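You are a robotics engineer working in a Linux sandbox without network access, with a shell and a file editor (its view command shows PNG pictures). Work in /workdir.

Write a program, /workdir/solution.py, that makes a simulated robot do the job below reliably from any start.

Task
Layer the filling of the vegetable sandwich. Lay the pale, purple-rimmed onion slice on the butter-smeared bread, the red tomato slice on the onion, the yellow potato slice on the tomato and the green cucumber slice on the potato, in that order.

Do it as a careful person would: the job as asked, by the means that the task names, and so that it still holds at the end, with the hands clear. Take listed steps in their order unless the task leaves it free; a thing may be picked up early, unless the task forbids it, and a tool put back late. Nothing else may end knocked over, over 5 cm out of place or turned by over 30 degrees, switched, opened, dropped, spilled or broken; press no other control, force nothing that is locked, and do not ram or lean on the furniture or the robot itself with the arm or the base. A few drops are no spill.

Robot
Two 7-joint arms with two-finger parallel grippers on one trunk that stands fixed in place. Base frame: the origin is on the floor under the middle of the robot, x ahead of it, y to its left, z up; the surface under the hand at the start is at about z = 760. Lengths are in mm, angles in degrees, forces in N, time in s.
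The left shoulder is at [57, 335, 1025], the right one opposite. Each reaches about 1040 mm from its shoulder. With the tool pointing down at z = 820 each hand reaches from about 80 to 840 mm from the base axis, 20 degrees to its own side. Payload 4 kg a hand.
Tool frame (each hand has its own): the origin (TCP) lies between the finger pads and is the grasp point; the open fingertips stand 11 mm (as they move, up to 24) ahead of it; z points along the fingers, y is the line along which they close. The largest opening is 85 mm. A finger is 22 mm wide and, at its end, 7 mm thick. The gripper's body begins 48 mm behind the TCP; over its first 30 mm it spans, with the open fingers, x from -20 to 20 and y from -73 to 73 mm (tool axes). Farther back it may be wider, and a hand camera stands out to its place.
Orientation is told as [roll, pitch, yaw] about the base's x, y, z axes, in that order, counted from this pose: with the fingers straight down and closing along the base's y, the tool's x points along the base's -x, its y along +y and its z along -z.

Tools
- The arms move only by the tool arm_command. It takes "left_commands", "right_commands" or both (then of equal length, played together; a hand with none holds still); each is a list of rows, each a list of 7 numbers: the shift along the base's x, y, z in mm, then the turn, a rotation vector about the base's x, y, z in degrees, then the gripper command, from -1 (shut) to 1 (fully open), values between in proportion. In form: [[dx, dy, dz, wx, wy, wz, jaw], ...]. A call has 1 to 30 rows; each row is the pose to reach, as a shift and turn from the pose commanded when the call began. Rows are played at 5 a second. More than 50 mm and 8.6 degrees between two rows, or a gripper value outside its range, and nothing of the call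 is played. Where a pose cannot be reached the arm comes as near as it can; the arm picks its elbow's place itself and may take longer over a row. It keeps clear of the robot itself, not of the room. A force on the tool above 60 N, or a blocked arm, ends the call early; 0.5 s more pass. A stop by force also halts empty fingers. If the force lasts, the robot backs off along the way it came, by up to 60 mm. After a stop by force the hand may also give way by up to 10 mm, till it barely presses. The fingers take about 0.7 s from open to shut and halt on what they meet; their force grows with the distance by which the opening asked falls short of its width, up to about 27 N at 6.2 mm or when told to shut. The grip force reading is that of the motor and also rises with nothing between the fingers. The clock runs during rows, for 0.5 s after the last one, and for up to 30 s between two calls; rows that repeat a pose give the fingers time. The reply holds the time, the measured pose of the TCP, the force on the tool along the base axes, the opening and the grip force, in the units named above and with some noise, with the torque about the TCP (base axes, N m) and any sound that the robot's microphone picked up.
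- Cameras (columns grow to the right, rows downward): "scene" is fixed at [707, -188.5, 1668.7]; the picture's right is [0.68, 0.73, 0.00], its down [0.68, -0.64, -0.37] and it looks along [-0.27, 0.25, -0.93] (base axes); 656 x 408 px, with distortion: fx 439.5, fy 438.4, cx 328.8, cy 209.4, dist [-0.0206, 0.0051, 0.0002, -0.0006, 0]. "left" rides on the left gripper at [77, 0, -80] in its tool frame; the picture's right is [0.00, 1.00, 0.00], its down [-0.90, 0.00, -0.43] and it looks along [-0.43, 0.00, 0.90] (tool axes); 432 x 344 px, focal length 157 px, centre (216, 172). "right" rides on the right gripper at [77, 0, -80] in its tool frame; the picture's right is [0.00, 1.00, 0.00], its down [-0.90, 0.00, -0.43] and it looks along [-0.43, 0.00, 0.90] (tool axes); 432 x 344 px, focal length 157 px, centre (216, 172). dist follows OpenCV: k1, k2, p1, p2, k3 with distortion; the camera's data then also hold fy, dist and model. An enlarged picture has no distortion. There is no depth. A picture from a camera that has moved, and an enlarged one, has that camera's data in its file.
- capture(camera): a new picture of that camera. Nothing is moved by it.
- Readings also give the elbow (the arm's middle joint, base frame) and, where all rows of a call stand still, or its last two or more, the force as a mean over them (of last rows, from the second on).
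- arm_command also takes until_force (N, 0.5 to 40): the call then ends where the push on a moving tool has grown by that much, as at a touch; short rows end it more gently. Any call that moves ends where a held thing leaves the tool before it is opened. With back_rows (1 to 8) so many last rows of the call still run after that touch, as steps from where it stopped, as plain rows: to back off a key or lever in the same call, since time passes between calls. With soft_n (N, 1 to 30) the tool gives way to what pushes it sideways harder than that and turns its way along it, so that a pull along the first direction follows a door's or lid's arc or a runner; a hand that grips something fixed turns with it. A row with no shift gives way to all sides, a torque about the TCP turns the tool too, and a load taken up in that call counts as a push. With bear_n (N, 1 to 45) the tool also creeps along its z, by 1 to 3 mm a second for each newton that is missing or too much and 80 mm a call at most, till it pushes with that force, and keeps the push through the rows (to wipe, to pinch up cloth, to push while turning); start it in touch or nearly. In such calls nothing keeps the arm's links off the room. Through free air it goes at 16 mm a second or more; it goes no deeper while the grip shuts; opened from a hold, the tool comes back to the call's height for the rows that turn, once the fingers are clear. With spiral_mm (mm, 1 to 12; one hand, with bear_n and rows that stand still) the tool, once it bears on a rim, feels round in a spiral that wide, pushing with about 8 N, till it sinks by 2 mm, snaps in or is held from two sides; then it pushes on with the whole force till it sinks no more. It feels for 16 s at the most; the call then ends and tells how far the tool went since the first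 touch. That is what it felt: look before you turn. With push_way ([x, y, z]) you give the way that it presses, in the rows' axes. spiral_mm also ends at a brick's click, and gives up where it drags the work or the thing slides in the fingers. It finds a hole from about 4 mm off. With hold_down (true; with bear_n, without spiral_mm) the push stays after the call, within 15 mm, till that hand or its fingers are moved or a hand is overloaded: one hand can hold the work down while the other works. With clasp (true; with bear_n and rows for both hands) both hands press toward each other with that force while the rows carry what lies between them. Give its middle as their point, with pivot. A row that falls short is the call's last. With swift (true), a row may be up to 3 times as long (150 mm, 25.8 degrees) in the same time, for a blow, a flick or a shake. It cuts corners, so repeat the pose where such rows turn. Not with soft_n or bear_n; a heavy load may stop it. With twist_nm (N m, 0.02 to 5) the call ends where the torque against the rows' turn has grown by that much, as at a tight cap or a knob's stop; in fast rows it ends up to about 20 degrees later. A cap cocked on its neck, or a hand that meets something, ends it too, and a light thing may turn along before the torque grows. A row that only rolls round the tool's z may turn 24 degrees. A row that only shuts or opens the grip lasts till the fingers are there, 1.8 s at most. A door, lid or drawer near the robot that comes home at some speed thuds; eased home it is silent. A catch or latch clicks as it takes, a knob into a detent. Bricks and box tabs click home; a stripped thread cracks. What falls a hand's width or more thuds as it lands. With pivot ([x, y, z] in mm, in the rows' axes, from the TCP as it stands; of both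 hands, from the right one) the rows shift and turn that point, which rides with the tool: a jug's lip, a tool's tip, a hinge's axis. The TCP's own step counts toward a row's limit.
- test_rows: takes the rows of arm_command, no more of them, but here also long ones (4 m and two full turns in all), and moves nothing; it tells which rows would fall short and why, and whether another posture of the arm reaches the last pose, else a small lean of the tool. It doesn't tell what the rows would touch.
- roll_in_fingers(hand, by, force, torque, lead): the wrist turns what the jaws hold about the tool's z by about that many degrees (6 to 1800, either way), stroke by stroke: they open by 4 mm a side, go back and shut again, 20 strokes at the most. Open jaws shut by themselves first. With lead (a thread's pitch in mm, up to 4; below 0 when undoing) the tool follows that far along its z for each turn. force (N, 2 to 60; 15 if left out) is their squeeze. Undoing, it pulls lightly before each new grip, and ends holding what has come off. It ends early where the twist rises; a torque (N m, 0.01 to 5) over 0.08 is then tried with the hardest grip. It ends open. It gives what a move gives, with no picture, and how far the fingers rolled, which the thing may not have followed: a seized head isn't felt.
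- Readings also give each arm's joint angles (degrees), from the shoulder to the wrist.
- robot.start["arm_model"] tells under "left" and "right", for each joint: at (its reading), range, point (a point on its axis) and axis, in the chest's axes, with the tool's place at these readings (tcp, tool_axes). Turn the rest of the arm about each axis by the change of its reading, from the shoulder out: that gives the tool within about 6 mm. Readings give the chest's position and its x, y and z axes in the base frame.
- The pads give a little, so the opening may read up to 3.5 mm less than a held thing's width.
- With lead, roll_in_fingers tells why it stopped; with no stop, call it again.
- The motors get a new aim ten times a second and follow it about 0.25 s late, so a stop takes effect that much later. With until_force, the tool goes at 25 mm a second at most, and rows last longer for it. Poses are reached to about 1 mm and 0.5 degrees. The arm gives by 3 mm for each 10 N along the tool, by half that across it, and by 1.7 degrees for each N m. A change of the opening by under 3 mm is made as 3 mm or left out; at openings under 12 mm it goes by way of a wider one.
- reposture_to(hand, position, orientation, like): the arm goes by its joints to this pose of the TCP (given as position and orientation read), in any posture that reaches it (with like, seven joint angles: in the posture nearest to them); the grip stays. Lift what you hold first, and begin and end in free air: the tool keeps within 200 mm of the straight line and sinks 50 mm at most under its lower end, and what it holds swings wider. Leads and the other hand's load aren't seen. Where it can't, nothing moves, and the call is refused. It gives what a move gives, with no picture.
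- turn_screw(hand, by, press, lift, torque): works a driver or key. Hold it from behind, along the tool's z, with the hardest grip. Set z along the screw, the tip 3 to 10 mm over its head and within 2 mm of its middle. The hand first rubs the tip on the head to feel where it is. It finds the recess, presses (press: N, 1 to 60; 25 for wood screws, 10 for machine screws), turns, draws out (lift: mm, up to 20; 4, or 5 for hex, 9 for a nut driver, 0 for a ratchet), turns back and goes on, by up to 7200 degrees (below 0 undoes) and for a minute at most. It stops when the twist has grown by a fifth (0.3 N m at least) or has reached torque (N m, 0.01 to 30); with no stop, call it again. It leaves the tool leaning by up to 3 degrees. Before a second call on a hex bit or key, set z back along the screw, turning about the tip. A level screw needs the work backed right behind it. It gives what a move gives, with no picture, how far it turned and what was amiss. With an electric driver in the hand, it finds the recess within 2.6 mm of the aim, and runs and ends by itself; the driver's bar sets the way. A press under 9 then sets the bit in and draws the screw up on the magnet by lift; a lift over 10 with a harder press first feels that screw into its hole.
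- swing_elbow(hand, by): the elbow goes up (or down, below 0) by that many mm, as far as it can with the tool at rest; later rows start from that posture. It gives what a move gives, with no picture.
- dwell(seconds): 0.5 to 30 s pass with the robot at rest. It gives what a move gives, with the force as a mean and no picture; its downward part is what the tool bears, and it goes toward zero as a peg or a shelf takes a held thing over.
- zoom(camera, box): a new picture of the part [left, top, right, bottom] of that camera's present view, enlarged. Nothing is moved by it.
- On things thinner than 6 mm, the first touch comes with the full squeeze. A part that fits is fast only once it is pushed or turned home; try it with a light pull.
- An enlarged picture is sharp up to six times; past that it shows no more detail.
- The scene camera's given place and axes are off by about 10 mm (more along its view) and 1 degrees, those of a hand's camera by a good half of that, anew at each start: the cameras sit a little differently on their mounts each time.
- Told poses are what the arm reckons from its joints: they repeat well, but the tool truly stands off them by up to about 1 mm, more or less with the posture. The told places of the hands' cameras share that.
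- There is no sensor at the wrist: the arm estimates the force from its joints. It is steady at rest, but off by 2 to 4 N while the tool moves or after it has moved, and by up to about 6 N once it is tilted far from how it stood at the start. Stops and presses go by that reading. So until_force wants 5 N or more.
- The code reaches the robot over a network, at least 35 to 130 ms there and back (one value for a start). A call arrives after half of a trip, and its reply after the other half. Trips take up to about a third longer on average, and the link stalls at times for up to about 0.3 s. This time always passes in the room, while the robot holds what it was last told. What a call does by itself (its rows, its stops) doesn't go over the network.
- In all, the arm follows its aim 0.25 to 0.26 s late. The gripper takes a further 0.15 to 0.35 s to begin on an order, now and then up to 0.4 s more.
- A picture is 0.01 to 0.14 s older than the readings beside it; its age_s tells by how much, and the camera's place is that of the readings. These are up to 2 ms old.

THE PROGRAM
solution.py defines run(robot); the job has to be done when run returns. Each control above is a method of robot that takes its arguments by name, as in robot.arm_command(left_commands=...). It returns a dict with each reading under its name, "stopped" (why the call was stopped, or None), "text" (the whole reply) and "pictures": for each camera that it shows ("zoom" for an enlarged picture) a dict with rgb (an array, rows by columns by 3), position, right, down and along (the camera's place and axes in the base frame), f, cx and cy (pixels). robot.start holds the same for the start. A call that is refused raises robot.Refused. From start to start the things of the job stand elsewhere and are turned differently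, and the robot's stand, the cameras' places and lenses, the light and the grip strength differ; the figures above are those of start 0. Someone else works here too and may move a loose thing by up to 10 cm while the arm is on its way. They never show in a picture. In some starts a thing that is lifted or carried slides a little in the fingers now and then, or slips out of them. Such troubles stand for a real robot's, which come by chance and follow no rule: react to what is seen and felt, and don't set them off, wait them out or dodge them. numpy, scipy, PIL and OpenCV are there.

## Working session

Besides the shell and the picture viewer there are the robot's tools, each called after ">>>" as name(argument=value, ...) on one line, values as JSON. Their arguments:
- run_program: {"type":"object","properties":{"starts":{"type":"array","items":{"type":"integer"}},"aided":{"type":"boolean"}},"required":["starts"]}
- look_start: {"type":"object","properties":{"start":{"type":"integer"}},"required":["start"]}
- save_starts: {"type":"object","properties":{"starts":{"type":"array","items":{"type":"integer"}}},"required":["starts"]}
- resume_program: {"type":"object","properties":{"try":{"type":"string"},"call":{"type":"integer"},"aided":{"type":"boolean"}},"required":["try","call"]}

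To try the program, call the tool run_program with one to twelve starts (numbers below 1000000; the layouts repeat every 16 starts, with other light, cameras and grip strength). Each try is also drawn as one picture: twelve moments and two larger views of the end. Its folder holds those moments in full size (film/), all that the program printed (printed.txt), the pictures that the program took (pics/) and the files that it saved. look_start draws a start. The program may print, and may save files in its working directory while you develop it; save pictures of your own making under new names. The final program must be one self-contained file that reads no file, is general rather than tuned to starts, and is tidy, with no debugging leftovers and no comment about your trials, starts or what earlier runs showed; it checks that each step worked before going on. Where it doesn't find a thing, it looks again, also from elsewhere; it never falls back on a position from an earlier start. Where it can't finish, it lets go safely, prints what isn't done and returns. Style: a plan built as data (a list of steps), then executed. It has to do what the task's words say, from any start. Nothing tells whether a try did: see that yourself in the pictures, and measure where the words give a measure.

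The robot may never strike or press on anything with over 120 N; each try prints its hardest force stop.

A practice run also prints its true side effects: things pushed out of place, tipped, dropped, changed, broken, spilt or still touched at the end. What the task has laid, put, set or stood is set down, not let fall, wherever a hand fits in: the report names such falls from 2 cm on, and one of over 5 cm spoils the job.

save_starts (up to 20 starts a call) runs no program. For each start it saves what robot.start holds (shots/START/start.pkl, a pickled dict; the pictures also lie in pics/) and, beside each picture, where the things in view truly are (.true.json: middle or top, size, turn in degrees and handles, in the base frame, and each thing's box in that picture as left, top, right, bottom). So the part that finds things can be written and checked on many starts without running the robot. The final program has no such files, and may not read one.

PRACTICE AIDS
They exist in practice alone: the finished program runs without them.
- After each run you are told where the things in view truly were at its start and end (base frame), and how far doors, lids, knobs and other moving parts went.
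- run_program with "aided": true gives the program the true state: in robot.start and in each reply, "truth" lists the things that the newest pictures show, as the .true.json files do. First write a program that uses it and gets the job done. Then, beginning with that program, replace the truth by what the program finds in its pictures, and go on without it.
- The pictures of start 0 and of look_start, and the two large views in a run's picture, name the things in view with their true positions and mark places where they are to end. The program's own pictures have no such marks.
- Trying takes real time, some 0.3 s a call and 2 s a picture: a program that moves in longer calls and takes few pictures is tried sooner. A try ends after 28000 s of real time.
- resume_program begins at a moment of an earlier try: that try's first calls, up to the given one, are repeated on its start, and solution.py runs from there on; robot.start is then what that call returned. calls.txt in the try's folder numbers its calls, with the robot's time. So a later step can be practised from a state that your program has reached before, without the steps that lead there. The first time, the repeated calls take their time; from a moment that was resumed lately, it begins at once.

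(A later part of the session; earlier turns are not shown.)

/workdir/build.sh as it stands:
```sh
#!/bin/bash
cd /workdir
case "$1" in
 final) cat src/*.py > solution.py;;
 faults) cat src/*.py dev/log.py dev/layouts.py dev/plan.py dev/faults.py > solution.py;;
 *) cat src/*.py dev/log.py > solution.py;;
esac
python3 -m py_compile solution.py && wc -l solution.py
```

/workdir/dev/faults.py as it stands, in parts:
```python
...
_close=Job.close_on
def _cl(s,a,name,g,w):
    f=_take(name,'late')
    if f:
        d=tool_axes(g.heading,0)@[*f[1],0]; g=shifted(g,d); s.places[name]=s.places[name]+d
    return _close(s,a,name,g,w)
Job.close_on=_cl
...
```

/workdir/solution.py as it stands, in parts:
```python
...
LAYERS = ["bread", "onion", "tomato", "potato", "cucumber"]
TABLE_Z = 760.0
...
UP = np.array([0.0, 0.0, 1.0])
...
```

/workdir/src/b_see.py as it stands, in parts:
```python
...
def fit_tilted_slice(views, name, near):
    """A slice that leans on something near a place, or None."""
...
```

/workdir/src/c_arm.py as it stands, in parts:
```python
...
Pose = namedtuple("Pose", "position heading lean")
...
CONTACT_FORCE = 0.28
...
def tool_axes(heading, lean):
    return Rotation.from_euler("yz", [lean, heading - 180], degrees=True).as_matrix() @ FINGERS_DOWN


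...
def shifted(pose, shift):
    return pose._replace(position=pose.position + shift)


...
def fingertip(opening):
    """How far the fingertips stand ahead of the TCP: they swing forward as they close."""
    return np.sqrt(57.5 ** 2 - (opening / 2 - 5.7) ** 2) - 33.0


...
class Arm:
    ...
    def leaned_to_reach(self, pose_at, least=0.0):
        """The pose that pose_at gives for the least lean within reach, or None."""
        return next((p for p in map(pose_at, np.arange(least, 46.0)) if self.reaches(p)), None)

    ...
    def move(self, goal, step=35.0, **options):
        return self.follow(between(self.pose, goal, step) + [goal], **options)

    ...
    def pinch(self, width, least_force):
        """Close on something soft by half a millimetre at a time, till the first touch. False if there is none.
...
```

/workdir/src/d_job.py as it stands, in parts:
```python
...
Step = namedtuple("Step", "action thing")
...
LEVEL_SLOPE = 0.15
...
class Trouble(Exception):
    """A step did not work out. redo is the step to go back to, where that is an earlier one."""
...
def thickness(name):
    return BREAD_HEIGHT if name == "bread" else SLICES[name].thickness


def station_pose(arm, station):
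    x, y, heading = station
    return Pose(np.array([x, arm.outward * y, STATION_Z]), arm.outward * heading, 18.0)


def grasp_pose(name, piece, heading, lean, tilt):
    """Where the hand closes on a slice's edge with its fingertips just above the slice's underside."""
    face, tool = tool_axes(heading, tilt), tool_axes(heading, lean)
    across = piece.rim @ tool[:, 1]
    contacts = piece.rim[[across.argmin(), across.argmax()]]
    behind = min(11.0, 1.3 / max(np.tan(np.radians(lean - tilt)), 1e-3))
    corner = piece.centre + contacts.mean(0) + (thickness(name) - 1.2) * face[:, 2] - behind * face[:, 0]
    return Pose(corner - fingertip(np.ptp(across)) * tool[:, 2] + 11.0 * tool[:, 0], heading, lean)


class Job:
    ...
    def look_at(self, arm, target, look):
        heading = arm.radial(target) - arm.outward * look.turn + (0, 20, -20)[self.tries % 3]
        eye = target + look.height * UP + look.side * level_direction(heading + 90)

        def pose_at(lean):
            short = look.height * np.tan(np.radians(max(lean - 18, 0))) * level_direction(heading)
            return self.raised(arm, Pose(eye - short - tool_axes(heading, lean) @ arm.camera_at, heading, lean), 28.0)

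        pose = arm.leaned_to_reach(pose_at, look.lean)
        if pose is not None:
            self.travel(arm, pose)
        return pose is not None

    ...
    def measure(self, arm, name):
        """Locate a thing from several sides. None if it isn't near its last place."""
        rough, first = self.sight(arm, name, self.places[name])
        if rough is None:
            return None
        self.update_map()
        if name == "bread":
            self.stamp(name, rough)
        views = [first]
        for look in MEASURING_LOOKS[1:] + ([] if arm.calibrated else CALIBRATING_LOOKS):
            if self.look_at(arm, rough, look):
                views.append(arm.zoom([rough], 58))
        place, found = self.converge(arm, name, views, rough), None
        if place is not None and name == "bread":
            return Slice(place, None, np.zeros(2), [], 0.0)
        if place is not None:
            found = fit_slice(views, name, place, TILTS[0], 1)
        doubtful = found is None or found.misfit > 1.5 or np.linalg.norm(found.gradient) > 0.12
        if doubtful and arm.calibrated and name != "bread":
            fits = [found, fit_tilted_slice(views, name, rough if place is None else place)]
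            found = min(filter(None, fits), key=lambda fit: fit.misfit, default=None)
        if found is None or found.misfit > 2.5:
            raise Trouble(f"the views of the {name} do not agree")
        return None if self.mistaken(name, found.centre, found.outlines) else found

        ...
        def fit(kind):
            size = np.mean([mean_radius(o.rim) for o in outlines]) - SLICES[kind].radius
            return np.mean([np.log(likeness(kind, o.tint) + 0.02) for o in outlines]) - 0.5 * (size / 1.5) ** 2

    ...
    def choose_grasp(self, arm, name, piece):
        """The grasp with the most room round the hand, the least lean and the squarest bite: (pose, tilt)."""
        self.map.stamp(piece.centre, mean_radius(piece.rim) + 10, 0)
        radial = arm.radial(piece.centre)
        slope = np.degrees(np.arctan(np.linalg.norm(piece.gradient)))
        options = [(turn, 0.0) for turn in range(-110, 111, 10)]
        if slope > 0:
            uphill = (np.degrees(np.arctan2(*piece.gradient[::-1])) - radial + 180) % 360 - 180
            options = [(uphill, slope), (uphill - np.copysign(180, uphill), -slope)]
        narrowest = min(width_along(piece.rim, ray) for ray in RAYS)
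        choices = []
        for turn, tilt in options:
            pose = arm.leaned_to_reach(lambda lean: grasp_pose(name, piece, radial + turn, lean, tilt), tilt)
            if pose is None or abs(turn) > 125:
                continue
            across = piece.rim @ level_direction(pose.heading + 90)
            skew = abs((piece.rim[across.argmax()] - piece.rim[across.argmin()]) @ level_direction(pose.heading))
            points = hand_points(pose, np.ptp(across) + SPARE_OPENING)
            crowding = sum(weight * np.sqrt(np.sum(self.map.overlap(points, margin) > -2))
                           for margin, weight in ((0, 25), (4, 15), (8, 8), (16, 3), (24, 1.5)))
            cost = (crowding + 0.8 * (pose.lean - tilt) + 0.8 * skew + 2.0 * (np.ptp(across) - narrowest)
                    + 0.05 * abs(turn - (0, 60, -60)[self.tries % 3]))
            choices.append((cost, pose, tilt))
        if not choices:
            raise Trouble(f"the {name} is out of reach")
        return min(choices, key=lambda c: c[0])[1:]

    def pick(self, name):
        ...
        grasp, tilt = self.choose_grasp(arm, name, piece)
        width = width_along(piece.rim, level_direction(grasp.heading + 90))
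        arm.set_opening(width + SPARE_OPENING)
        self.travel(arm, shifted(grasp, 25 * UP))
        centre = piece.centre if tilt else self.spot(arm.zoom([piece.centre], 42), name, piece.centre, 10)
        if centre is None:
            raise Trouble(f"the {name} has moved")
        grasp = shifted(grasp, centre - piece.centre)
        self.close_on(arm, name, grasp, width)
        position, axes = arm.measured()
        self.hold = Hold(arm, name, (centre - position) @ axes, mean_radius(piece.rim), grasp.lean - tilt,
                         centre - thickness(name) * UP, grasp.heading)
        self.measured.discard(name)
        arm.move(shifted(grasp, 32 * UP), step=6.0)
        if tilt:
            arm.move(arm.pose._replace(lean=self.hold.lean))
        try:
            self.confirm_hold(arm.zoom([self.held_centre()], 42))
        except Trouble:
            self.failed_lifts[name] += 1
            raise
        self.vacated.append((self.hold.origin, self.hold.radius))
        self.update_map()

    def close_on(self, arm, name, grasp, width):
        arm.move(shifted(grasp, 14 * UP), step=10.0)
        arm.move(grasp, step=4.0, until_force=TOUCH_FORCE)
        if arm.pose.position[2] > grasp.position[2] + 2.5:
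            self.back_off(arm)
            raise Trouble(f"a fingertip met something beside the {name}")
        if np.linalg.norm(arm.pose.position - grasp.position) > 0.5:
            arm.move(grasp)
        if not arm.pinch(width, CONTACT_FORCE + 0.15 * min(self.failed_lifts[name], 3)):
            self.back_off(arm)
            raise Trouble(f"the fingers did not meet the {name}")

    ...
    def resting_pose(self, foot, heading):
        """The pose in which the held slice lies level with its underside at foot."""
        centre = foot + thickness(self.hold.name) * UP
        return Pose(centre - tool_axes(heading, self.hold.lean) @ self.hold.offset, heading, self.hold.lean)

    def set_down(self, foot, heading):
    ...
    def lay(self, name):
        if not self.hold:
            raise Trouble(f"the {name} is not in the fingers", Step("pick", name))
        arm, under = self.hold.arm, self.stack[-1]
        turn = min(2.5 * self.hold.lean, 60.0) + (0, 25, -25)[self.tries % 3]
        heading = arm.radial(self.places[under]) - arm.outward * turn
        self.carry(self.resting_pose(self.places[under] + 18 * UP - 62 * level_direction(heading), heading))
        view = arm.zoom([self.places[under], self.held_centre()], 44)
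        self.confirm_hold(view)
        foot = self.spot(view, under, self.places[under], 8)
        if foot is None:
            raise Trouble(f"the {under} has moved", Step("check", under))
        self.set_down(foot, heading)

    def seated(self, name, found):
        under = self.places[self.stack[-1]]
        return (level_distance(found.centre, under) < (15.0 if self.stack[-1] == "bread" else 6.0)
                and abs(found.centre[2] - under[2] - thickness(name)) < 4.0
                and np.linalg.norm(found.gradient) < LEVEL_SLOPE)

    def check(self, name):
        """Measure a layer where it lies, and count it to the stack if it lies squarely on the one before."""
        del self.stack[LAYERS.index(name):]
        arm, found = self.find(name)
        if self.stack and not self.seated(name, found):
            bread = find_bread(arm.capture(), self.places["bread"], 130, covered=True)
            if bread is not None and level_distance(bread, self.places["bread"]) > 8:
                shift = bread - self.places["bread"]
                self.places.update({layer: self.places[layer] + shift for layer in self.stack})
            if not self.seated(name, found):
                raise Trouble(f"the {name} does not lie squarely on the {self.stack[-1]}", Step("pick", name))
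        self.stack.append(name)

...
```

```bash
cd /workdir && python3 - <<'E'
s=open('src/d_job.py').read()
def rep(a,b):
    global s
    assert s.count(a)==1,a
    s=s.replace(a,b)
rep('''            fits = [found, fit_tilted_slice(views, name, rough if place is None else place)]
            found = min(filter(None, fits), key=lambda fit: fit.misfit, default=None)
''','''            found = fit_tilted_slice(views, name, rough if place is None else place) or found
''')
rep('''    behind = min(11.0, 1.3 / max(np.tan(np.radians(lean - tilt)), 1e-3))
    corner = piece.centre + contacts.mean(0) + (thickness(name) - 1.2) * face[:, 2] - behind * face[:, 0]
    return Pose(corner - fingertip(np.ptp(across)) * tool[:, 2] + 11.0 * tool[:, 0], heading, lean)
''','''    side = 1.0 if lean >= tilt else -1.0
    behind = min(11.0, 1.3 / max(np.tan(np.radians(abs(lean - tilt))), 1e-3))
    corner = piece.centre + contacts.mean(0) + (thickness(name) - 1.2) * face[:, 2] - side * behind * face[:, 0]
    pose = Pose(corner - fingertip(np.ptp(across)) * tool[:, 2] + side * 11.0 * tool[:, 0], heading, lean)
    if tilt and behind == 11.0:
        return shifted(pose, 4.0 * np.sign(face[:, 0] @ (piece.centre - bread)) * face[:, 0])
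    return pose
''')
rep('''def grasp_pose(name, piece, heading, lean, tilt):
    """Where the hand closes on a slice's edge with its fingertips just above the slice's underside."""
''','''def grasp_pose(name, piece, heading, lean, tilt, bread):
    """Where the hand closes on a slice's edge with its fingertips just above the slice's underside.

    A tilted slice is taken a little off its middle, on the side away from the bread.
    """
''')
rep('''            pose = arm.leaned_to_reach(lambda lean: grasp_pose(name, piece, radial + turn, lean, tilt), tilt)
''','''            pose = arm.leaned_to_reach(
                lambda lean: grasp_pose(name, piece, radial + turn, lean, tilt, self.places["bread"]), usable(tilt))
''')
rep("cost = (crowding + 0.8 * (pose.lean - tilt) +","cost = (crowding + 0.8 * abs(pose.lean - tilt) +")
rep('''def station_pose(''','''def usable(lean):
    """The nearest lean at which the hand and its camera stay clear of the table."""
    return float(np.clip(lean, -12.0, 45.0))


def station_pose(''')
rep('''            arm.move(arm.pose._replace(lean=self.hold.lean))''','''            arm.move(arm.pose._replace(lean=usable(self.hold.lean)))''')
rep('''        """The pose in which the held slice lies level with its underside at foot."""
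        centre = foot + thickness(self.hold.name) * UP
        return Pose(centre - tool_axes(heading, self.hold.lean) @ self.hold.offset, heading, self.hold.lean)
''','''        """The pose in which the held slice lies as level as it can with its underside at foot."""
        hold, lean = self.hold, usable(self.hold.lean)
        slant = np.radians(abs(hold.lean - lean))
        centre = foot + (thickness(hold.name) * np.cos(slant) + hold.radius * np.sin(slant)) * UP
        return Pose(centre - tool_axes(heading, lean) @ hold.offset, heading, lean)
''')
rep('''        turn = min(2.5 * self.hold.lean, 60.0) +''','''        turn = min(2.5 * abs(self.hold.lean), 60.0) +''')
rep('''            raise Trouble(f"the {under} has moved", Step("check", under))
        self.set_down(foot, heading)
''','''            raise Trouble(f"the {under} has moved", Step("check", under))
        self.shift_stack(foot - self.places[under])
        self.set_down(foot, heading)

    def shift_stack(self, shift):
        self.places.update({layer: self.places[layer] + shift for layer in self.stack})
''')
rep('''                shift = bread - self.places["bread"]
                self.places.update({layer: self.places[layer] + shift for layer in self.stack})
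''','''                self.shift_stack(bread - self.places["bread"])
''')
rep("and np.linalg.norm(found.gradient) < LEVEL_SLOPE)","and np.linalg.norm(found.gradient) < 0.25)")
rep('''        self.close_on(arm, name, grasp, width)
''','''        self.close_on(arm, name, grasp, width, CONTACT_FORCE + 0.1 * min(self.failed_lifts[name] + 2 * bool(tilt), 3))
''')
rep("def close_on(self, arm, name, grasp, width):","def close_on(self, arm, name, grasp, width, force):")
rep("if not arm.pinch(width, CONTACT_FORCE + 0.15 * min(self.failed_lifts[name], 3)):","if not arm.pinch(width, force):")
open('src/d_job.py','w').write(s)
s=open('dev/faults.py').read()
s=s.replace("def _cl(s,a,name,g,w):","def _cl(s,a,name,g,*w):").replace("_close(s,a,name,g,w)","_close(s,a,name,g,*w)")
open('dev/faults.py','w').write(s)
E
grep -n "def pick" -A48 src/d_job.py
```

```text
379:    def pick(self, name):
380-        if self.hold and self.hold.name == name:
381-            return
382-        self.put_back()
383-        arm, piece = self.find(name)
384-        on_table = abs(piece.centre[2] - TABLE_Z - thickness(name)) < 3.5
385-        if on_table:
386-            piece = piece._replace(centre=np.append(piece.centre[:2], TABLE_Z + thickness(name)))
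387-        if on_table or np.linalg.norm(piece.gradient) < LEVEL_SLOPE:
388-            piece = piece._replace(gradient=np.zeros(2))
389-        grasp, tilt = self.choose_grasp(arm, name, piece)
390-        width = width_along(piece.rim, level_direction(grasp.heading + 90))
391-        arm.set_opening(width + SPARE_OPENING)
392-        self.travel(arm, shifted(grasp, 25 * UP))
393-        centre = piece.centre if tilt else self.spot(arm.zoom([piece.centre], 42), name, piece.centre, 10)
394-        if centre is None:
395-            raise Trouble(f"the {name} has moved")
396-        grasp = shifted(grasp, centre - piece.centre)
397-        self.close_on(arm, name, grasp, width, CONTACT_FORCE + 0.1 * min(self.failed_lifts[name] + 2 * bool(tilt), 3))
398-        position, axes = arm.measured()
399-        self.hold = Hold(arm, name, (centre - position) @ axes, mean_radius(piece.rim), grasp.lean - tilt,
400-                         centre - thickness(name) * UP, grasp.heading)
401-        self.measured.discard(name)
402-        arm.move(shifted(grasp, 32 * UP), step=6.0)
403-        if tilt:
404-            arm.move(arm.pose._replace(lean=usable(self.hold.lean)))
405-        try:
406-            self.confirm_hold(arm.zoom([self.held_centre()], 42))
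407-        except Trouble:
408-            self.failed_lifts[name] += 1
409-            raise
410-        self.vacated.append((self.hold.origin, self.hold.radius))
411-        self.update_map()
412-
413-    def close_on(self, arm, name, grasp, width, force):
414-        arm.move(shifted(grasp, 14 * UP), step=10.0)
415-        arm.move(grasp, step=4.0, until_force=TOUCH_FORCE)
416-        if arm.pose.position[2] > grasp.position[2] + 2.5:
417-            self.back_off(arm)
418-            raise Trouble(f"a fingertip met something beside the {name}")
419-        if np.linalg.norm(arm.pose.position - grasp.position) > 0.5:
420-            arm.move(grasp)
421-        if not arm.pinch(width, force):
422-            self.back_off(arm)
423-            raise Trouble(f"the fingers did not meet the {name}")
424-
425-    def held_centre(self):
426-        position, axes = self.hold.arm.measured()
427-        return position + axes @ self.hold.offset
```

```bash
cd /workdir && python3 - <<'E'
s=open('src/d_job.py').read()
def rep(a,b):
    global s
    assert s.count(a)==1,a
    s=s.replace(a,b)
rep('''        on_table = abs(piece.centre[2] - TABLE_Z - thickness(name)) < 3.5
        if on_table:
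            piece = piece._replace(centre=np.append(piece.centre[:2], TABLE_Z + thickness(name)))
        if on_table or np.linalg.norm(piece.gradient) < LEVEL_SLOPE:
            piece = piece._replace(gradient=np.zeros(2))
''','''        piece = self.levelled(name, piece)
''')
rep('''    def pick(self, name):
''','''    def levelled(self, name, piece):
        """A slice that lies flat is taken as exactly level, at the height of the table or layer that bears it."""
        foot = piece.centre[2] - thickness(name)
        ground = min([TABLE_Z] + [self.places[layer][2] for layer in self.stack], key=lambda z: abs(z - foot))
        if foot > TABLE_Z + 3.5 and np.linalg.norm(piece.gradient) > LEVEL_SLOPE:
            return piece
        if foot < TABLE_Z or abs(ground - foot) < 3.5:
            foot = ground
        centre = np.append(piece.centre[:2], foot + thickness(name))
        return piece._replace(centre=centre, rim=piece.rim * [1, 1, 0], gradient=np.zeros(2))

    def pick(self, name):
''')
rep('''        arm.move(shifted(grasp, 32 * UP), step=6.0)
        if tilt:
            arm.move(arm.pose._replace(lean=usable(self.hold.lean)))
''','''        if tilt:
            away = (centre - self.places["bread"]) * [1, 1, 0]
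            arm.move(shifted(grasp, 25 * UP + 14 * away / max(np.linalg.norm(away), 1.0)), step=5.0)
            arm.move(shifted(arm.pose, 7 * UP)._replace(lean=usable(self.hold.lean)))
        else:
            arm.move(shifted(grasp, 32 * UP), step=6.0)
''')
rep('''Step("pick", name))
        self.stack.append(name)
''','''Step("pick", name))
        if self.stack:
            self.places[name] = np.append(found.centre[:2], self.places[self.stack[-1]][2] + thickness(name))
        self.stack.append(name)
''')
open('src/d_job.py','w').write(s)
E
cat > dev/plan.py <<'E'

_T1=[('carry',.8,True),('carry',1.0,True),('set',.5,True),('carry',.7,False),('set',.25,True),('carry',.9,True),('set',.4,True)]
def _PLANF(k):
    d={n:_T1[(k+3*i)%7] for i,n in enumerate(LAYERS[1:]) if (i+k)%2==0}
    if k in (7,12): d['cucumber' if k==7 else 'potato']=('late',(0,50) if k==7 else (0,18))
    return d
E
./build.sh faults; python3 -m pyflakes solution.py 2>/dev/null | head
```

```text
1373 solution.py
```

>>> run_program(starts=[337,339,340,342,343,346,348,351], aided=true)

```text
start 337: the program ran to its end; ended at 677 s after 459 calls; force stops 0; side effects: none; picture: runs/020_start337/film.png
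truly, at the start (base frame, mm): onion slice middle [733.0, -97.0, 764.0], turned -50.0 degrees; butter-smeared bread slice middle [462.0, -83.0, 786.0]; tomato slice middle [671.0, 103.0, 764.0], turned 160.0 degrees; boiled potato slice middle [384.0, 130.0, 764.0], turned 73.0 degrees; cucumber slice middle [473.0, 46.0, 763.0], turned 155.0 degrees; steel plate of salad slices middle [490.0, 355.0, 769.0], turned -90.0 degrees; steel butter spoon middle [453.0, -281.0, 766.0], turned 77.0 degrees; bread slice middle [448.0, -88.0, 773.0]; speckled side plate middle [446.0, -91.0, 769.0], turned -90.0 degrees; block of soft butter middle [785.0, 211.0, 777.0]; steel butter dish middle [785.0, 210.0, 767.0], turned -90.0 degrees; bread slice middle [762.0, 418.0, 786.0]; bread slice middle [759.0, 420.0, 773.0]; plate of spare bread middle [760.0, 420.0, 769.0], turned -50.0 degrees; tiny steel salt bowl middle [802.0, -305.0, 774.0], turned -90.0 degrees; small steel dip bowl middle [838.0, -200.0, 778.0], turned -90.0 degrees
truly, at the end (base frame, mm): onion slice middle [460.0, -82.0, 796.0], turned -27.0 degrees; butter-smeared bread slice middle [462.0, -83.0, 785.0]; tomato slice middle [461.0, -81.0, 803.0], turned 59.0 degrees; boiled potato slice middle [461.0, -81.0, 812.0], turned 79.0 degrees; cucumber slice middle [419.0, -30.0, 784.0], turned -162.0 degrees; lunch box lid middle [680.0, -573.0, 827.0], turned to -0.0 degrees (shut 0.0, open 105.0); steel plate of salad slices middle [490.0, 355.0, 769.0], turned -90.0 degrees; lunch box middle [680.0, -570.0, 782.0], turned -2.0 degrees; steel butter spoon middle [453.0, -281.0, 766.0], turned 77.0 degrees; tomato ketchup bottle middle [825.0, -400.0, 858.0], turned -98.0 degrees; plate of spare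 bread middle [760.0, 420.0, 769.0], turned -50.0 degrees; sandwich press switch middle [671.0, -735.0, 788.0], turned to -7.0 degrees (shut -7.0, open 7.0); dial middle [840.0, -530.0, 808.0], turned to 0.0 degrees (shut 0.0, open 355.0); sandwich press lid middle [557.0, -845.0, 853.0], turned to -0.0 degrees (shut 0.0, open 100.0); kitchen timer middle [840.0, -530.0, 777.0], turned -90.0 degrees; tiny steel salt bowl middle [802.0, -305.0, 774.0], turned -90.0 degrees
truly, parts that move: lunch box lid turns from 0 (shut) to 105 (open) degrees: -0 at the start, -0 to -0 on the way, -0 at the end; dial turns from 0 (shut) to 355 (open) degrees: 0 at the start, 0 to 0 on the way, 0 at the end; tomato ketchup bottle flip lid turns from 0 (shut) to 150 (open) degrees: -0 at the start, -0 to -0 on the way, -0 at the end; sandwich press switch turns from -7 (shut) to 7 (open) degrees: -7 at the start, -7 to -7 on the way, -7 at the end; sandwich press lid turns from 0 (shut) to 100 (open) degrees: -0 at the start, -0 to -0 on the way, -0 at the end
lay tomato: the tomato is not in the fingers
lay cucumber: the cucumber is not in the fingers
pick cucumber: the cucumber is not where it was expected
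pick cucumber: the cucumber is not where it was expected
pick cucumber: the cucumber is not where it was expected
pick cucumber: the cucumber is not where it was expected
pick cucumber: the cucumber is not where it was expected
pick cucumber: the cucumber is not where it was expected
pick cucumber: the cucumber is not where it was expected
pick cucumber: the cucumber is not where it was expected
pick cucumber: the left arm was stopped: the pose is out of its reach
pick cucumber: the cucumber is not where it was expected
pick cucumber: the cucumber is not where it was expected
pick cucumber: the right arm was stopped: the pose is out of its reach
Not done: the cucumber is not laid

start 339: the program ran to its end; ended at 861 s after 641 calls; force stops 0; side effects: none; picture: runs/020_start339/film.png
truly, at the start (base frame, mm): onion slice middle [608.0, -349.0, 764.0], turned -57.0 degrees; butter-smeared bread slice middle [512.0, -33.0, 786.0]; tomato slice middle [722.0, 277.0, 764.0], turned 95.0 degrees; boiled potato slice middle [459.0, 101.0, 764.0], turned -31.0 degrees; cucumber slice middle [817.0, -3.0, 763.0], turned 96.0 degrees; steel butter spoon middle [503.0, -231.0, 766.0], turned 77.0 degrees; bread slice middle [498.0, -38.0, 773.0]; speckled side plate middle [496.0, -41.0, 769.0], turned -90.0 degrees; steel plate of salad slices middle [540.0, 405.0, 769.0], turned -90.0 degrees; tomato ketchup bottle flip lid middle [875.0, -350.0, 960.0], turned to -0.0 degrees (shut 0.0, open 150.0); block of soft butter middle [835.0, 261.0, 777.0]; tiny steel salt bowl middle [852.0, -255.0, 774.0], turned -90.0 degrees; steel butter dish middle [835.0, 260.0, 767.0], turned -90.0 degrees; tomato ketchup bottle middle [875.0, -350.0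, 858.0], turned -98.0 degrees; small steel dip bowl middle [888.0, -150.0, 778.0], turned -90.0 degrees; lunch box lid middle [730.0, -523.0, 827.0], turned to -0.0 degrees (shut 0.0, open 105.0)
truly, at the end (base frame, mm): onion slice middle [511.0, -33.0, 795.0], turned -2.0 degrees; butter-smeared bread slice middle [512.0, -33.0, 785.0]; tomato slice middle [512.0, -30.0, 803.0], turned 90.0 degrees; boiled potato slice middle [513.0, -31.0, 812.0], turned 22.0 degrees; cucumber slice middle [514.0, -32.0, 819.0], turned 55.0 degrees; steel plate of salad slices middle [540.0, 405.0, 769.0], turned -90.0 degrees; lunch box lid middle [730.0, -523.0, 827.0], turned to -0.0 degrees (shut 0.0, open 105.0); steel plate of onion and potato middle [540.0, 660.0, 769.0], turned -90.0 degrees; lunch box middle [730.0, -520.0, 782.0], turned -2.0 degrees; sandwich press lid middle [607.0, -795.0, 853.0], turned to -0.0 degrees (shut 0.0, open 100.0); tomato ketchup bottle flip lid middle [875.0, -350.0, 960.0], turned to -0.0 degrees (shut 0.0, open 150.0); sandwich press switch middle [721.0, -685.0, 788.0], turned to -7.0 degrees (shut -7.0, open 7.0); steel butter spoon middle [503.0, -231.0, 766.0], turned 77.0 degrees; sandwich press middle [584.0, -795.0, 794.0], turned 90.0 degrees; tomato ketchup bottle middle [875.0, -350.0, 858.0], turned -98.0 degrees; dial middle [890.0, -480.0, 808.0], turned to 0.0 degrees (shut 0.0, open 355.0)
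truly, parts that move: tomato ketchup bottle flip lid turns from 0 (shut) to 150 (open) degrees: -0 at the start, -0 to -0 on the way, -0 at the end; lunch box lid turns from 0 (shut) to 105 (open) degrees: -0 at the start, -0 to -0 on the way, -0 at the end; sandwich press lid turns from 0 (shut) to 100 (open) degrees: -0 at the start, -0 to -0 on the way, -0 at the end; sandwich press switch turns from -7 (shut) to 7 (open) degrees: -7 at the start, -7 to -7 on the way, -7 at the end; dial turns from 0 (shut) to 355 (open) degrees: 0 at the start, 0 to 0 on the way, 0 at the end
lay tomato: the tomato is not in the fingers
lay tomato: the onion has moved
check onion: the onion does not lie squarely on the bread
pick onion: the onion is not in the fingers
pick tomato: the tomato is not in the fingers
pick tomato: the tomato is not in the fingers
lay cucumber: the cucumber is not in the fingers
Done: onion, tomato, potato and cucumber lie on the buttered bread in that order.

start 340: the program ran to its end; ended at 633 s after 446 calls; force stops 0; side effects: none; picture: runs/020_start340/film.png
truly, at the start (base frame, mm): onion slice middle [688.0, -210.0, 764.0], turned -137.0 degrees; butter-smeared bread slice middle [462.0, -33.0, 786.0]; tomato slice middle [692.0, 32.0, 764.0], turned -23.0 degrees; boiled potato slice middle [454.0, 85.0, 764.0], turned -177.0 degrees; cucumber slice middle [529.0, 153.0, 763.0], turned 153.0 degrees; steel butter spoon middle [453.0, -231.0, 766.0], turned 77.0 degrees; steel plate of salad slices middle [490.0, 405.0, 769.0], turned -90.0 degrees; bread slice middle [448.0, -38.0, 773.0]; speckled side plate middle [446.0, -40.0, 769.0], turned -90.0 degrees; tomato ketchup bottle flip lid middle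 [825.0, -350.0, 960.0], turned to -0.0 degrees (shut 0.0, open 150.0); block of soft butter middle [785.0, 261.0, 777.0]; steel butter dish middle [785.0, 260.0, 767.0], turned -90.0 degrees; lunch box lid middle [680.0, -523.0, 827.0], turned to -0.0 degrees (shut 0.0, open 105.0); tomato ketchup bottle middle [825.0, -350.0, 858.0], turned -98.0 degrees; tiny steel salt bowl middle [802.0, -255.0, 774.0], turned -90.0 degrees; lunch box middle [680.0, -520.0, 782.0], turned -2.0 degrees
truly, at the end (base frame, mm): onion slice middle [462.0, -32.0, 795.0], turned 144.0 degrees; butter-smeared bread slice middle [462.0, -33.0, 786.0]; tomato slice middle [463.0, -33.0, 803.0], turned -50.0 degrees; boiled potato slice middle [462.0, -32.0, 811.0], turned -106.0 degrees; cucumber slice middle [463.0, -33.0, 819.0], turned 93.0 degrees; lunch box lid middle [680.0, -523.0, 827.0], turned to -0.0 degrees (shut 0.0, open 105.0); steel plate of salad slices middle [490.0, 405.0, 769.0], turned -90.0 degrees; lunch box middle [680.0, -520.0, 782.0], turned -2.0 degrees; steel plate of onion and potato middle [490.0, 660.0, 769.0], turned -90.0 degrees; tomato ketchup bottle flip lid middle [825.0, -350.0, 960.0], turned to -0.0 degrees (shut 0.0, open 150.0); bread slice middle [762.0, 468.0, 786.0]; bread slice middle [759.0, 470.0, 773.0]; plate of spare bread middle [760.0, 470.0, 769.0], turned -50.0 degrees; sandwich press lid middle [557.0, -795.0, 853.0], turned to -0.0 degrees (shut 0.0, open 100.0); tomato ketchup bottle middle [825.0, -350.0, 858.0], turned -98.0 degrees; steel butter spoon middle [453.0, -231.0, 766.0], turned 77.0 degrees
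truly, parts that move: tomato ketchup bottle flip lid turns from 0 (shut) to 150 (open) degrees: -0 at the start, -0 to -0 on the way, -0 at the end; lunch box lid turns from 0 (shut) to 105 (open) degrees: -0 at the start, -0 to -0 on the way, -0 at the end; sandwich press lid turns from 0 (shut) to 100 (open) degrees: -0 at the start, -0 to -0 on the way, -0 at the end; dial turns from 0 (shut) to 355 (open) degrees: 0 at the start, 0 to 0 on the way, 0 at the end
lay onion: the right arm was stopped: the held thing left the tool
lay onion: the onion is not in the fingers
lay potato: the potato is not in the fingers
Done: onion, tomato, potato and cucumber lie on the buttered bread in that order.

start 342: the program ran to its end; ended at 588 s after 428 calls; force stops 0; side effects: none; picture: runs/020_start342/film.png
truly, at the start (base frame, mm): onion slice middle [581.0, -93.0, 764.0], turned -117.0 degrees; butter-smeared bread slice middle [462.0, -33.0, 786.0]; tomato slice middle [415.0, 200.0, 764.0], turned -158.0 degrees; boiled potato slice middle [415.0, 102.0, 764.0], turned 47.0 degrees; cucumber slice middle [567.0, 114.0, 763.0], turned 109.0 degrees; steel plate of salad slices middle [490.0, 405.0, 769.0], turned -90.0 degrees; steel butter spoon middle [453.0, -231.0, 766.0], turned 77.0 degrees; bread slice middle [448.0, -38.0, 773.0]; speckled side plate middle [446.0, -41.0, 769.0], turned -90.0 degrees; bread slice middle [762.0, 468.0, 786.0]; bread slice middle [759.0, 470.0, 773.0]; tomato ketchup bottle flip lid middle [825.0, -350.0, 960.0], turned to -0.0 degrees (shut 0.0, open 150.0); block of soft butter middle [785.0, 261.0, 777.0]; plate of spare bread middle [760.0, 470.0, 769.0], turned -50.0 degrees; steel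 butter dish middle [785.0, 260.0, 767.0], turned -90.0 degrees; tiny steel salt bowl middle [802.0, -255.0, 774.0], turned -90.0 degrees
truly, at the end (base frame, mm): onion slice middle [460.0, -30.0, 795.0], turned -59.0 degrees; butter-smeared bread slice middle [461.0, -33.0, 786.0]; tomato slice middle [462.0, -32.0, 803.0], turned -100.0 degrees; boiled potato slice middle [463.0, -35.0, 812.0], turned -34.0 degrees; cucumber slice middle [464.0, -36.0, 819.0], turned 110.0 degrees; lunch box lid middle [680.0, -523.0, 827.0], turned to -0.0 degrees (shut 0.0, open 105.0); steel plate of salad slices middle [490.0, 405.0, 769.0], turned -90.0 degrees; lunch box middle [680.0, -520.0, 782.0], turned -2.0 degrees; steel plate of onion and potato middle [490.0, 660.0, 769.0], turned -90.0 degrees; bread slice middle [762.0, 468.0, 786.0]; bread slice middle [759.0, 470.0, 773.0]; plate of spare bread middle [760.0, 470.0, 769.0], turned -50.0 degrees; sandwich press lid middle [557.0, -795.0, 853.0], turned to -0.0 degrees (shut 0.0, open 100.0); tomato ketchup bottle middle [825.0, -350.0, 858.0], turned -98.0 degrees; steel butter spoon middle [453.0, -231.0, 766.0], turned 77.0 degrees; dial middle [840.0, -480.0, 808.0], turned to 0.0 degrees (shut 0.0, open 355.0)
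truly, parts that move: tomato ketchup bottle flip lid turns from 0 (shut) to 150 (open) degrees: -0 at the start, -0 to -0 on the way, -0 at the end; lunch box lid turns from 0 (shut) to 105 (open) degrees: -0 at the start, -0 to -0 on the way, -0 at the end; dial turns from 0 (shut) to 355 (open) degrees: 0 at the start, 0 to 0 on the way, 0 at the end; sandwich press lid turns from 0 (shut) to 100 (open) degrees: -0 at the start, -0 to -0 on the way, -0 at the end
lay onion: the right arm was stopped: the held thing left the tool
lay onion: the onion is not in the fingers
lay potato: the potato is not in the fingers
Done: onion, tomato, potato and cucumber lie on the buttered bread in that order.

start 343: the program ran to its end; ended at 518 s after 364 calls; force stops 0; side effects: none; picture: runs/020_start343/film.png
truly, at the start (base frame, mm): onion slice middle [652.0, -626.0, 764.0], turned -59.0 degrees; butter-smeared bread slice middle [586.0, -349.0, 786.0]; tomato slice middle [794.0, -383.0, 764.0], turned -36.0 degrees; boiled potato slice middle [712.0, -398.0, 764.0], turned 138.0 degrees; cucumber slice middle [749.0, -611.0, 763.0], turned -173.0 degrees; steel butter spoon middle [440.0, -483.0, 766.0], turned 32.0 degrees; bread slice middle [573.0, -344.0, 773.0]; speckled side plate middle [570.0, -344.0, 769.0], turned -135.0 degrees; tomato ketchup bottle flip lid middle [619.0, -830.0, 960.0], turned to -0.0 degrees (shut 0.0, open 150.0); steel plate of salad slices middle [916.0, -60.0, 769.0], turned -135.0 degrees
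truly, at the end (base frame, mm): onion slice middle [586.0, -348.0, 795.0], turned -64.0 degrees; butter-smeared bread slice middle [586.0, -349.0, 786.0]; tomato slice middle [588.0, -348.0, 803.0], turned -24.0 degrees; boiled potato slice middle [587.0, -348.0, 811.0], turned 152.0 degrees; cucumber slice middle [588.0, -347.0, 819.0], turned -170.0 degrees; steel butter spoon middle [440.0, -483.0, 766.0], turned 32.0 degrees; bread slice middle [573.0, -344.0, 773.0]; speckled side plate middle [570.0, -344.0, 769.0], turned -135.0 degrees; tomato ketchup bottle flip lid middle [619.0, -830.0, 960.0], turned to -0.0 degrees (shut 0.0, open 150.0); tiny steel salt bowl middle [670.0, -747.0, 774.0], turned -135.0 degrees; tomato ketchup bottle middle [619.0, -831.0, 858.0], turned -143.0 degrees; small steel dip bowl middle [772.0, -708.0, 778.0], turned -136.0 degrees
truly, parts that move: tomato ketchup bottle flip lid turns from 0 (shut) to 150 (open) degrees: -0 at the start, -0 to -0 on the way, -0 at the end; lunch box lid turns from 0 (shut) to 105 (open) degrees: -0 at the start, -0 to -0 on the way, -0 at the end; dial turns from 0 (shut) to 355 (open) degrees: 0 at the start, 0 to 0 on the way, 0 at the end
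lay tomato: the tomato is not in the fingers
pick cucumber: a fingertip met something beside the cucumber
Done: onion, tomato, potato and cucumber lie on the buttered bread in that order.

start 346: the program ran to its end; ended at 721 s after 518 calls; force stops 0; side effects: none; picture: runs/020_start346/film.png
truly, at the start (base frame, mm): onion slice middle [671.0, -221.0, 764.0], turned 104.0 degrees; butter-smeared bread slice middle [462.0, -83.0, 786.0]; tomato slice middle [372.0, 65.0, 764.0], turned 80.0 degrees; boiled potato slice middle [463.0, 128.0, 764.0], turned 36.0 degrees; cucumber slice middle [595.0, 17.0, 763.0], turned 108.0 degrees; steel butter spoon middle [453.0, -281.0, 766.0], turned 77.0 degrees; bread slice middle [448.0, -88.0, 773.0]; speckled side plate middle [446.0, -91.0, 769.0], turned -90.0 degrees; steel plate of salad slices middle [490.0, 355.0, 769.0], turned -90.0 degrees; block of soft butter middle [785.0, 211.0, 777.0]; tiny steel salt bowl middle [802.0, -305.0, 774.0], turned -90.0 degrees; steel butter dish middle [785.0, 210.0, 767.0], turned -90.0 degrees; tomato ketchup bottle middle [825.0, -400.0, 858.0], turned -98.0 degrees; small steel dip bowl middle [838.0, -200.0, 778.0], turned -90.0 degrees; bread slice middle [762.0, 418.0, 786.0]; bread slice middle [759.0, 420.0, 773.0]
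truly, at the end (base frame, mm): onion slice middle [457.0, -81.0, 795.0], turned 153.0 degrees; butter-smeared bread slice middle [458.0, -83.0, 785.0]; tomato slice middle [457.0, -82.0, 803.0], turned -20.0 degrees; boiled potato slice middle [456.0, -81.0, 812.0], turned 59.0 degrees; cucumber slice middle [457.0, -82.0, 819.0], turned 106.0 degrees; lunch box lid middle [680.0, -573.0, 827.0], turned to -0.0 degrees (shut 0.0, open 105.0); steel plate of salad slices middle [490.0, 355.0, 769.0], turned -90.0 degrees; steel plate of onion and potato middle [490.0, 610.0, 769.0], turned -90.0 degrees; lunch box middle [680.0, -570.0, 782.0], turned -2.0 degrees; steel butter spoon middle [453.0, -281.0, 766.0], turned 77.0 degrees; bread slice middle [762.0, 418.0, 786.0]; bread slice middle [759.0, 420.0, 773.0]; tomato ketchup bottle middle [825.0, -400.0, 858.0], turned -98.0 degrees; plate of spare bread middle [760.0, 420.0, 769.0], turned -50.0 degrees; steel chutney spoon middle [762.0, 571.0, 766.0], turned -6.0 degrees; dial middle [840.0, -530.0, 808.0], turned to 0.0 degrees (shut 0.0, open 355.0)
truly, parts that move: lunch box lid turns from 0 (shut) to 105 (open) degrees: -0 at the start, -0 to -0 on the way, -0 at the end; dial turns from 0 (shut) to 355 (open) degrees: 0 at the start, 0 to 0 on the way, 0 at the end; tomato ketchup bottle flip lid turns from 0 (shut) to 150 (open) degrees: -0 at the start, -0 to -0 on the way, -0 at the end
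lay onion: the onion is not in the fingers
lay potato: the potato is not in the fingers
pick potato: the right arm was stopped: the pose is out of its reach
pick potato: the potato is not in the fingers
pick potato: the right arm was stopped: the pose is out of its reach
Done: onion, tomato, potato and cucumber lie on the buttered bread in that order.

start 348: the program ran to its end; ended at 515 s after 366 calls; force stops 0; side effects: none; picture: runs/020_start348/film.png
truly, at the start (base frame, mm): onion slice middle [804.0, 7.0, 764.0], turned -1.0 degrees; butter-smeared bread slice middle [462.0, -33.0, 786.0]; tomato slice middle [382.0, 165.0, 764.0], turned -25.0 degrees; boiled potato slice middle [571.0, 102.0, 764.0], turned -164.0 degrees; cucumber slice middle [461.0, 146.0, 763.0], turned 96.0 degrees; steel butter spoon middle [453.0, -231.0, 766.0], turned 77.0 degrees; bread slice middle [448.0, -38.0, 773.0]; speckled side plate middle [446.0, -41.0, 769.0], turned -90.0 degrees; steel plate of salad slices middle [490.0, 405.0, 769.0], turned -90.0 degrees; tomato ketchup bottle flip lid middle [825.0, -350.0, 960.0], turned to -0.0 degrees (shut 0.0, open 150.0); tiny steel salt bowl middle [802.0, -255.0, 774.0], turned -90.0 degrees; bread slice middle [762.0, 468.0, 786.0]; small steel dip bowl middle [838.0, -150.0, 778.0], turned -90.0 degrees; tomato ketchup bottle middle [825.0, -350.0, 858.0], turned -98.0 degrees; bread slice middle [759.0, 470.0, 773.0]; block of soft butter middle [785.0, 261.0, 777.0]
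truly, at the end (base frame, mm): onion slice middle [460.0, -32.0, 795.0], turned -64.0 degrees; butter-smeared bread slice middle [462.0, -33.0, 786.0]; tomato slice middle [461.0, -35.0, 803.0], turned -100.0 degrees; boiled potato slice middle [461.0, -34.0, 812.0], turned 88.0 degrees; cucumber slice middle [462.0, -37.0, 819.0], turned 108.0 degrees; lunch box lid middle [680.0, -523.0, 827.0], turned to -0.0 degrees (shut 0.0, open 105.0); steel plate of salad slices middle [490.0, 405.0, 769.0], turned -90.0 degrees; lunch box middle [680.0, -520.0, 782.0], turned -2.0 degrees; steel plate of onion and potato middle [490.0, 660.0, 769.0], turned -90.0 degrees; tomato ketchup bottle flip lid middle [825.0, -350.0, 960.0], turned to -0.0 degrees (shut 0.0, open 150.0); bread slice middle [762.0, 468.0, 786.0]; sandwich press switch middle [671.0, -685.0, 788.0], turned to -7.0 degrees (shut -7.0, open 7.0); bread slice middle [759.0, 470.0, 773.0]; plate of spare bread middle [760.0, 470.0, 769.0], turned -50.0 degrees; sandwich press lid middle [557.0, -795.0, 853.0], turned to -0.0 degrees (shut 0.0, open 100.0); tomato ketchup bottle middle [825.0, -350.0, 858.0], turned -98.0 degrees
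truly, parts that move: tomato ketchup bottle flip lid turns from 0 (shut) to 150 (open) degrees: -0 at the start, -0 to -0 on the way, -0 at the end; lunch box lid turns from 0 (shut) to 105 (open) degrees: -0 at the start, -0 to -0 on the way, -0 at the end; sandwich press switch turns from -7 (shut) to 7 (open) degrees: -7 at the start, -7 to -7 on the way, -7 at the end; sandwich press lid turns from 0 (shut) to 100 (open) degrees: -0 at the start, -0 to -0 on the way, -0 at the end; dial turns from 0 (shut) to 355 (open) degrees: 0 at the start, 0 to 0 on the way, 0 at the end
lay onion: the onion is not in the fingers
pick potato: a fingertip met something beside the potato
Done: onion, tomato, potato and cucumber lie on the buttered bread in that order.

start 351: the program ran to its end; ended at 762 s after 556 calls; force stops 0; side effects: none; picture: runs/020_start351/film.png
truly, at the start (base frame, mm): onion slice middle [709.0, -17.0, 764.0], turned -92.0 degrees; butter-smeared bread slice middle [412.0, 17.0, 786.0]; tomato slice middle [505.0, 283.0, 764.0], turned 113.0 degrees; boiled potato slice middle [535.0, 46.0, 764.0], turned 168.0 degrees; cucumber slice middle [681.0, -152.0, 763.0], turned -137.0 degrees; steel butter spoon middle [403.0, -181.0, 766.0], turned 77.0 degrees; bread slice middle [398.0, 12.0, 773.0]; speckled side plate middle [396.0, 9.0, 769.0], turned -90.0 degrees; steel plate of salad slices middle [440.0, 455.0, 769.0], turned -90.0 degrees; block of soft butter middle [735.0, 311.0, 777.0]; steel butter dish middle [735.0, 310.0, 767.0], turned -90.0 degrees; tiny steel salt bowl middle [752.0, -205.0, 774.0], turned -90.0 degrees; tomato ketchup bottle middle [775.0, -300.0, 858.0], turned -98.0 degrees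; bread slice middle [712.0, 518.0, 786.0]; steel bowl of green chutney middle [778.0, 150.0, 782.0], turned -90.0 degrees; small steel dip bowl middle [788.0, -100.0, 778.0], turned -90.0 degrees
truly, at the end (base frame, mm): onion slice middle [411.0, 13.0, 795.0], turned -32.0 degrees; butter-smeared bread slice middle [412.0, 13.0, 785.0]; tomato slice middle [412.0, 15.0, 803.0], turned 96.0 degrees; boiled potato slice middle [412.0, 15.0, 811.0], turned 113.0 degrees; cucumber slice middle [411.0, 19.0, 819.0], turned -14.0 degrees; lunch box lid middle [630.0, -473.0, 827.0], turned to -0.0 degrees (shut 0.0, open 105.0); steel plate of salad slices middle [440.0, 455.0, 769.0], turned -90.0 degrees; lunch box middle [630.0, -470.0, 782.0], turned -2.0 degrees; tomato ketchup bottle flip lid middle [775.0, -300.0, 960.0], turned to -0.0 degrees (shut 0.0, open 150.0); bread slice middle [712.0, 518.0, 786.0]; sandwich press lid middle [507.0, -745.0, 853.0], turned to -0.0 degrees (shut 0.0, open 100.0); bread slice middle [709.0, 520.0, 773.0]; plate of spare bread middle [710.0, 520.0, 769.0], turned -50.0 degrees; dial middle [790.0, -430.0, 808.0], turned to 0.0 degrees (shut 0.0, open 355.0); sandwich press middle [484.0, -745.0, 794.0], turned 90.0 degrees; tomato ketchup bottle middle [775.0, -300.0, 858.0], turned -98.0 degrees
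truly, parts that move: lunch box lid turns from 0 (shut) to 105 (open) degrees: -0 at the start, -0 to -0 on the way, -0 at the end; sandwich press lid turns from 0 (shut) to 100 (open) degrees: -0 at the start, -0 to -0 on the way, -0 at the end; tomato ketchup bottle flip lid turns from 0 (shut) to 150 (open) degrees: -0 at the start, -0 to -0 on the way, -0 at the end; dial turns from 0 (shut) to 355 (open) degrees: 0 at the start, 0 to 0 on the way, 0 at the end; sandwich press switch turns from -7 (shut) to 7 (open) degrees: -7 at the start, -7 to -7 on the way, -7 at the end
lay tomato: the tomato is not in the fingers
pick tomato: the tomato is not in the fingers
lay cucumber: the cucumber is not in the fingers
lay cucumber: the cucumber is not in the fingers
Done: onion, tomato, potato and cucumber lie on the buttered bread in that order.
```

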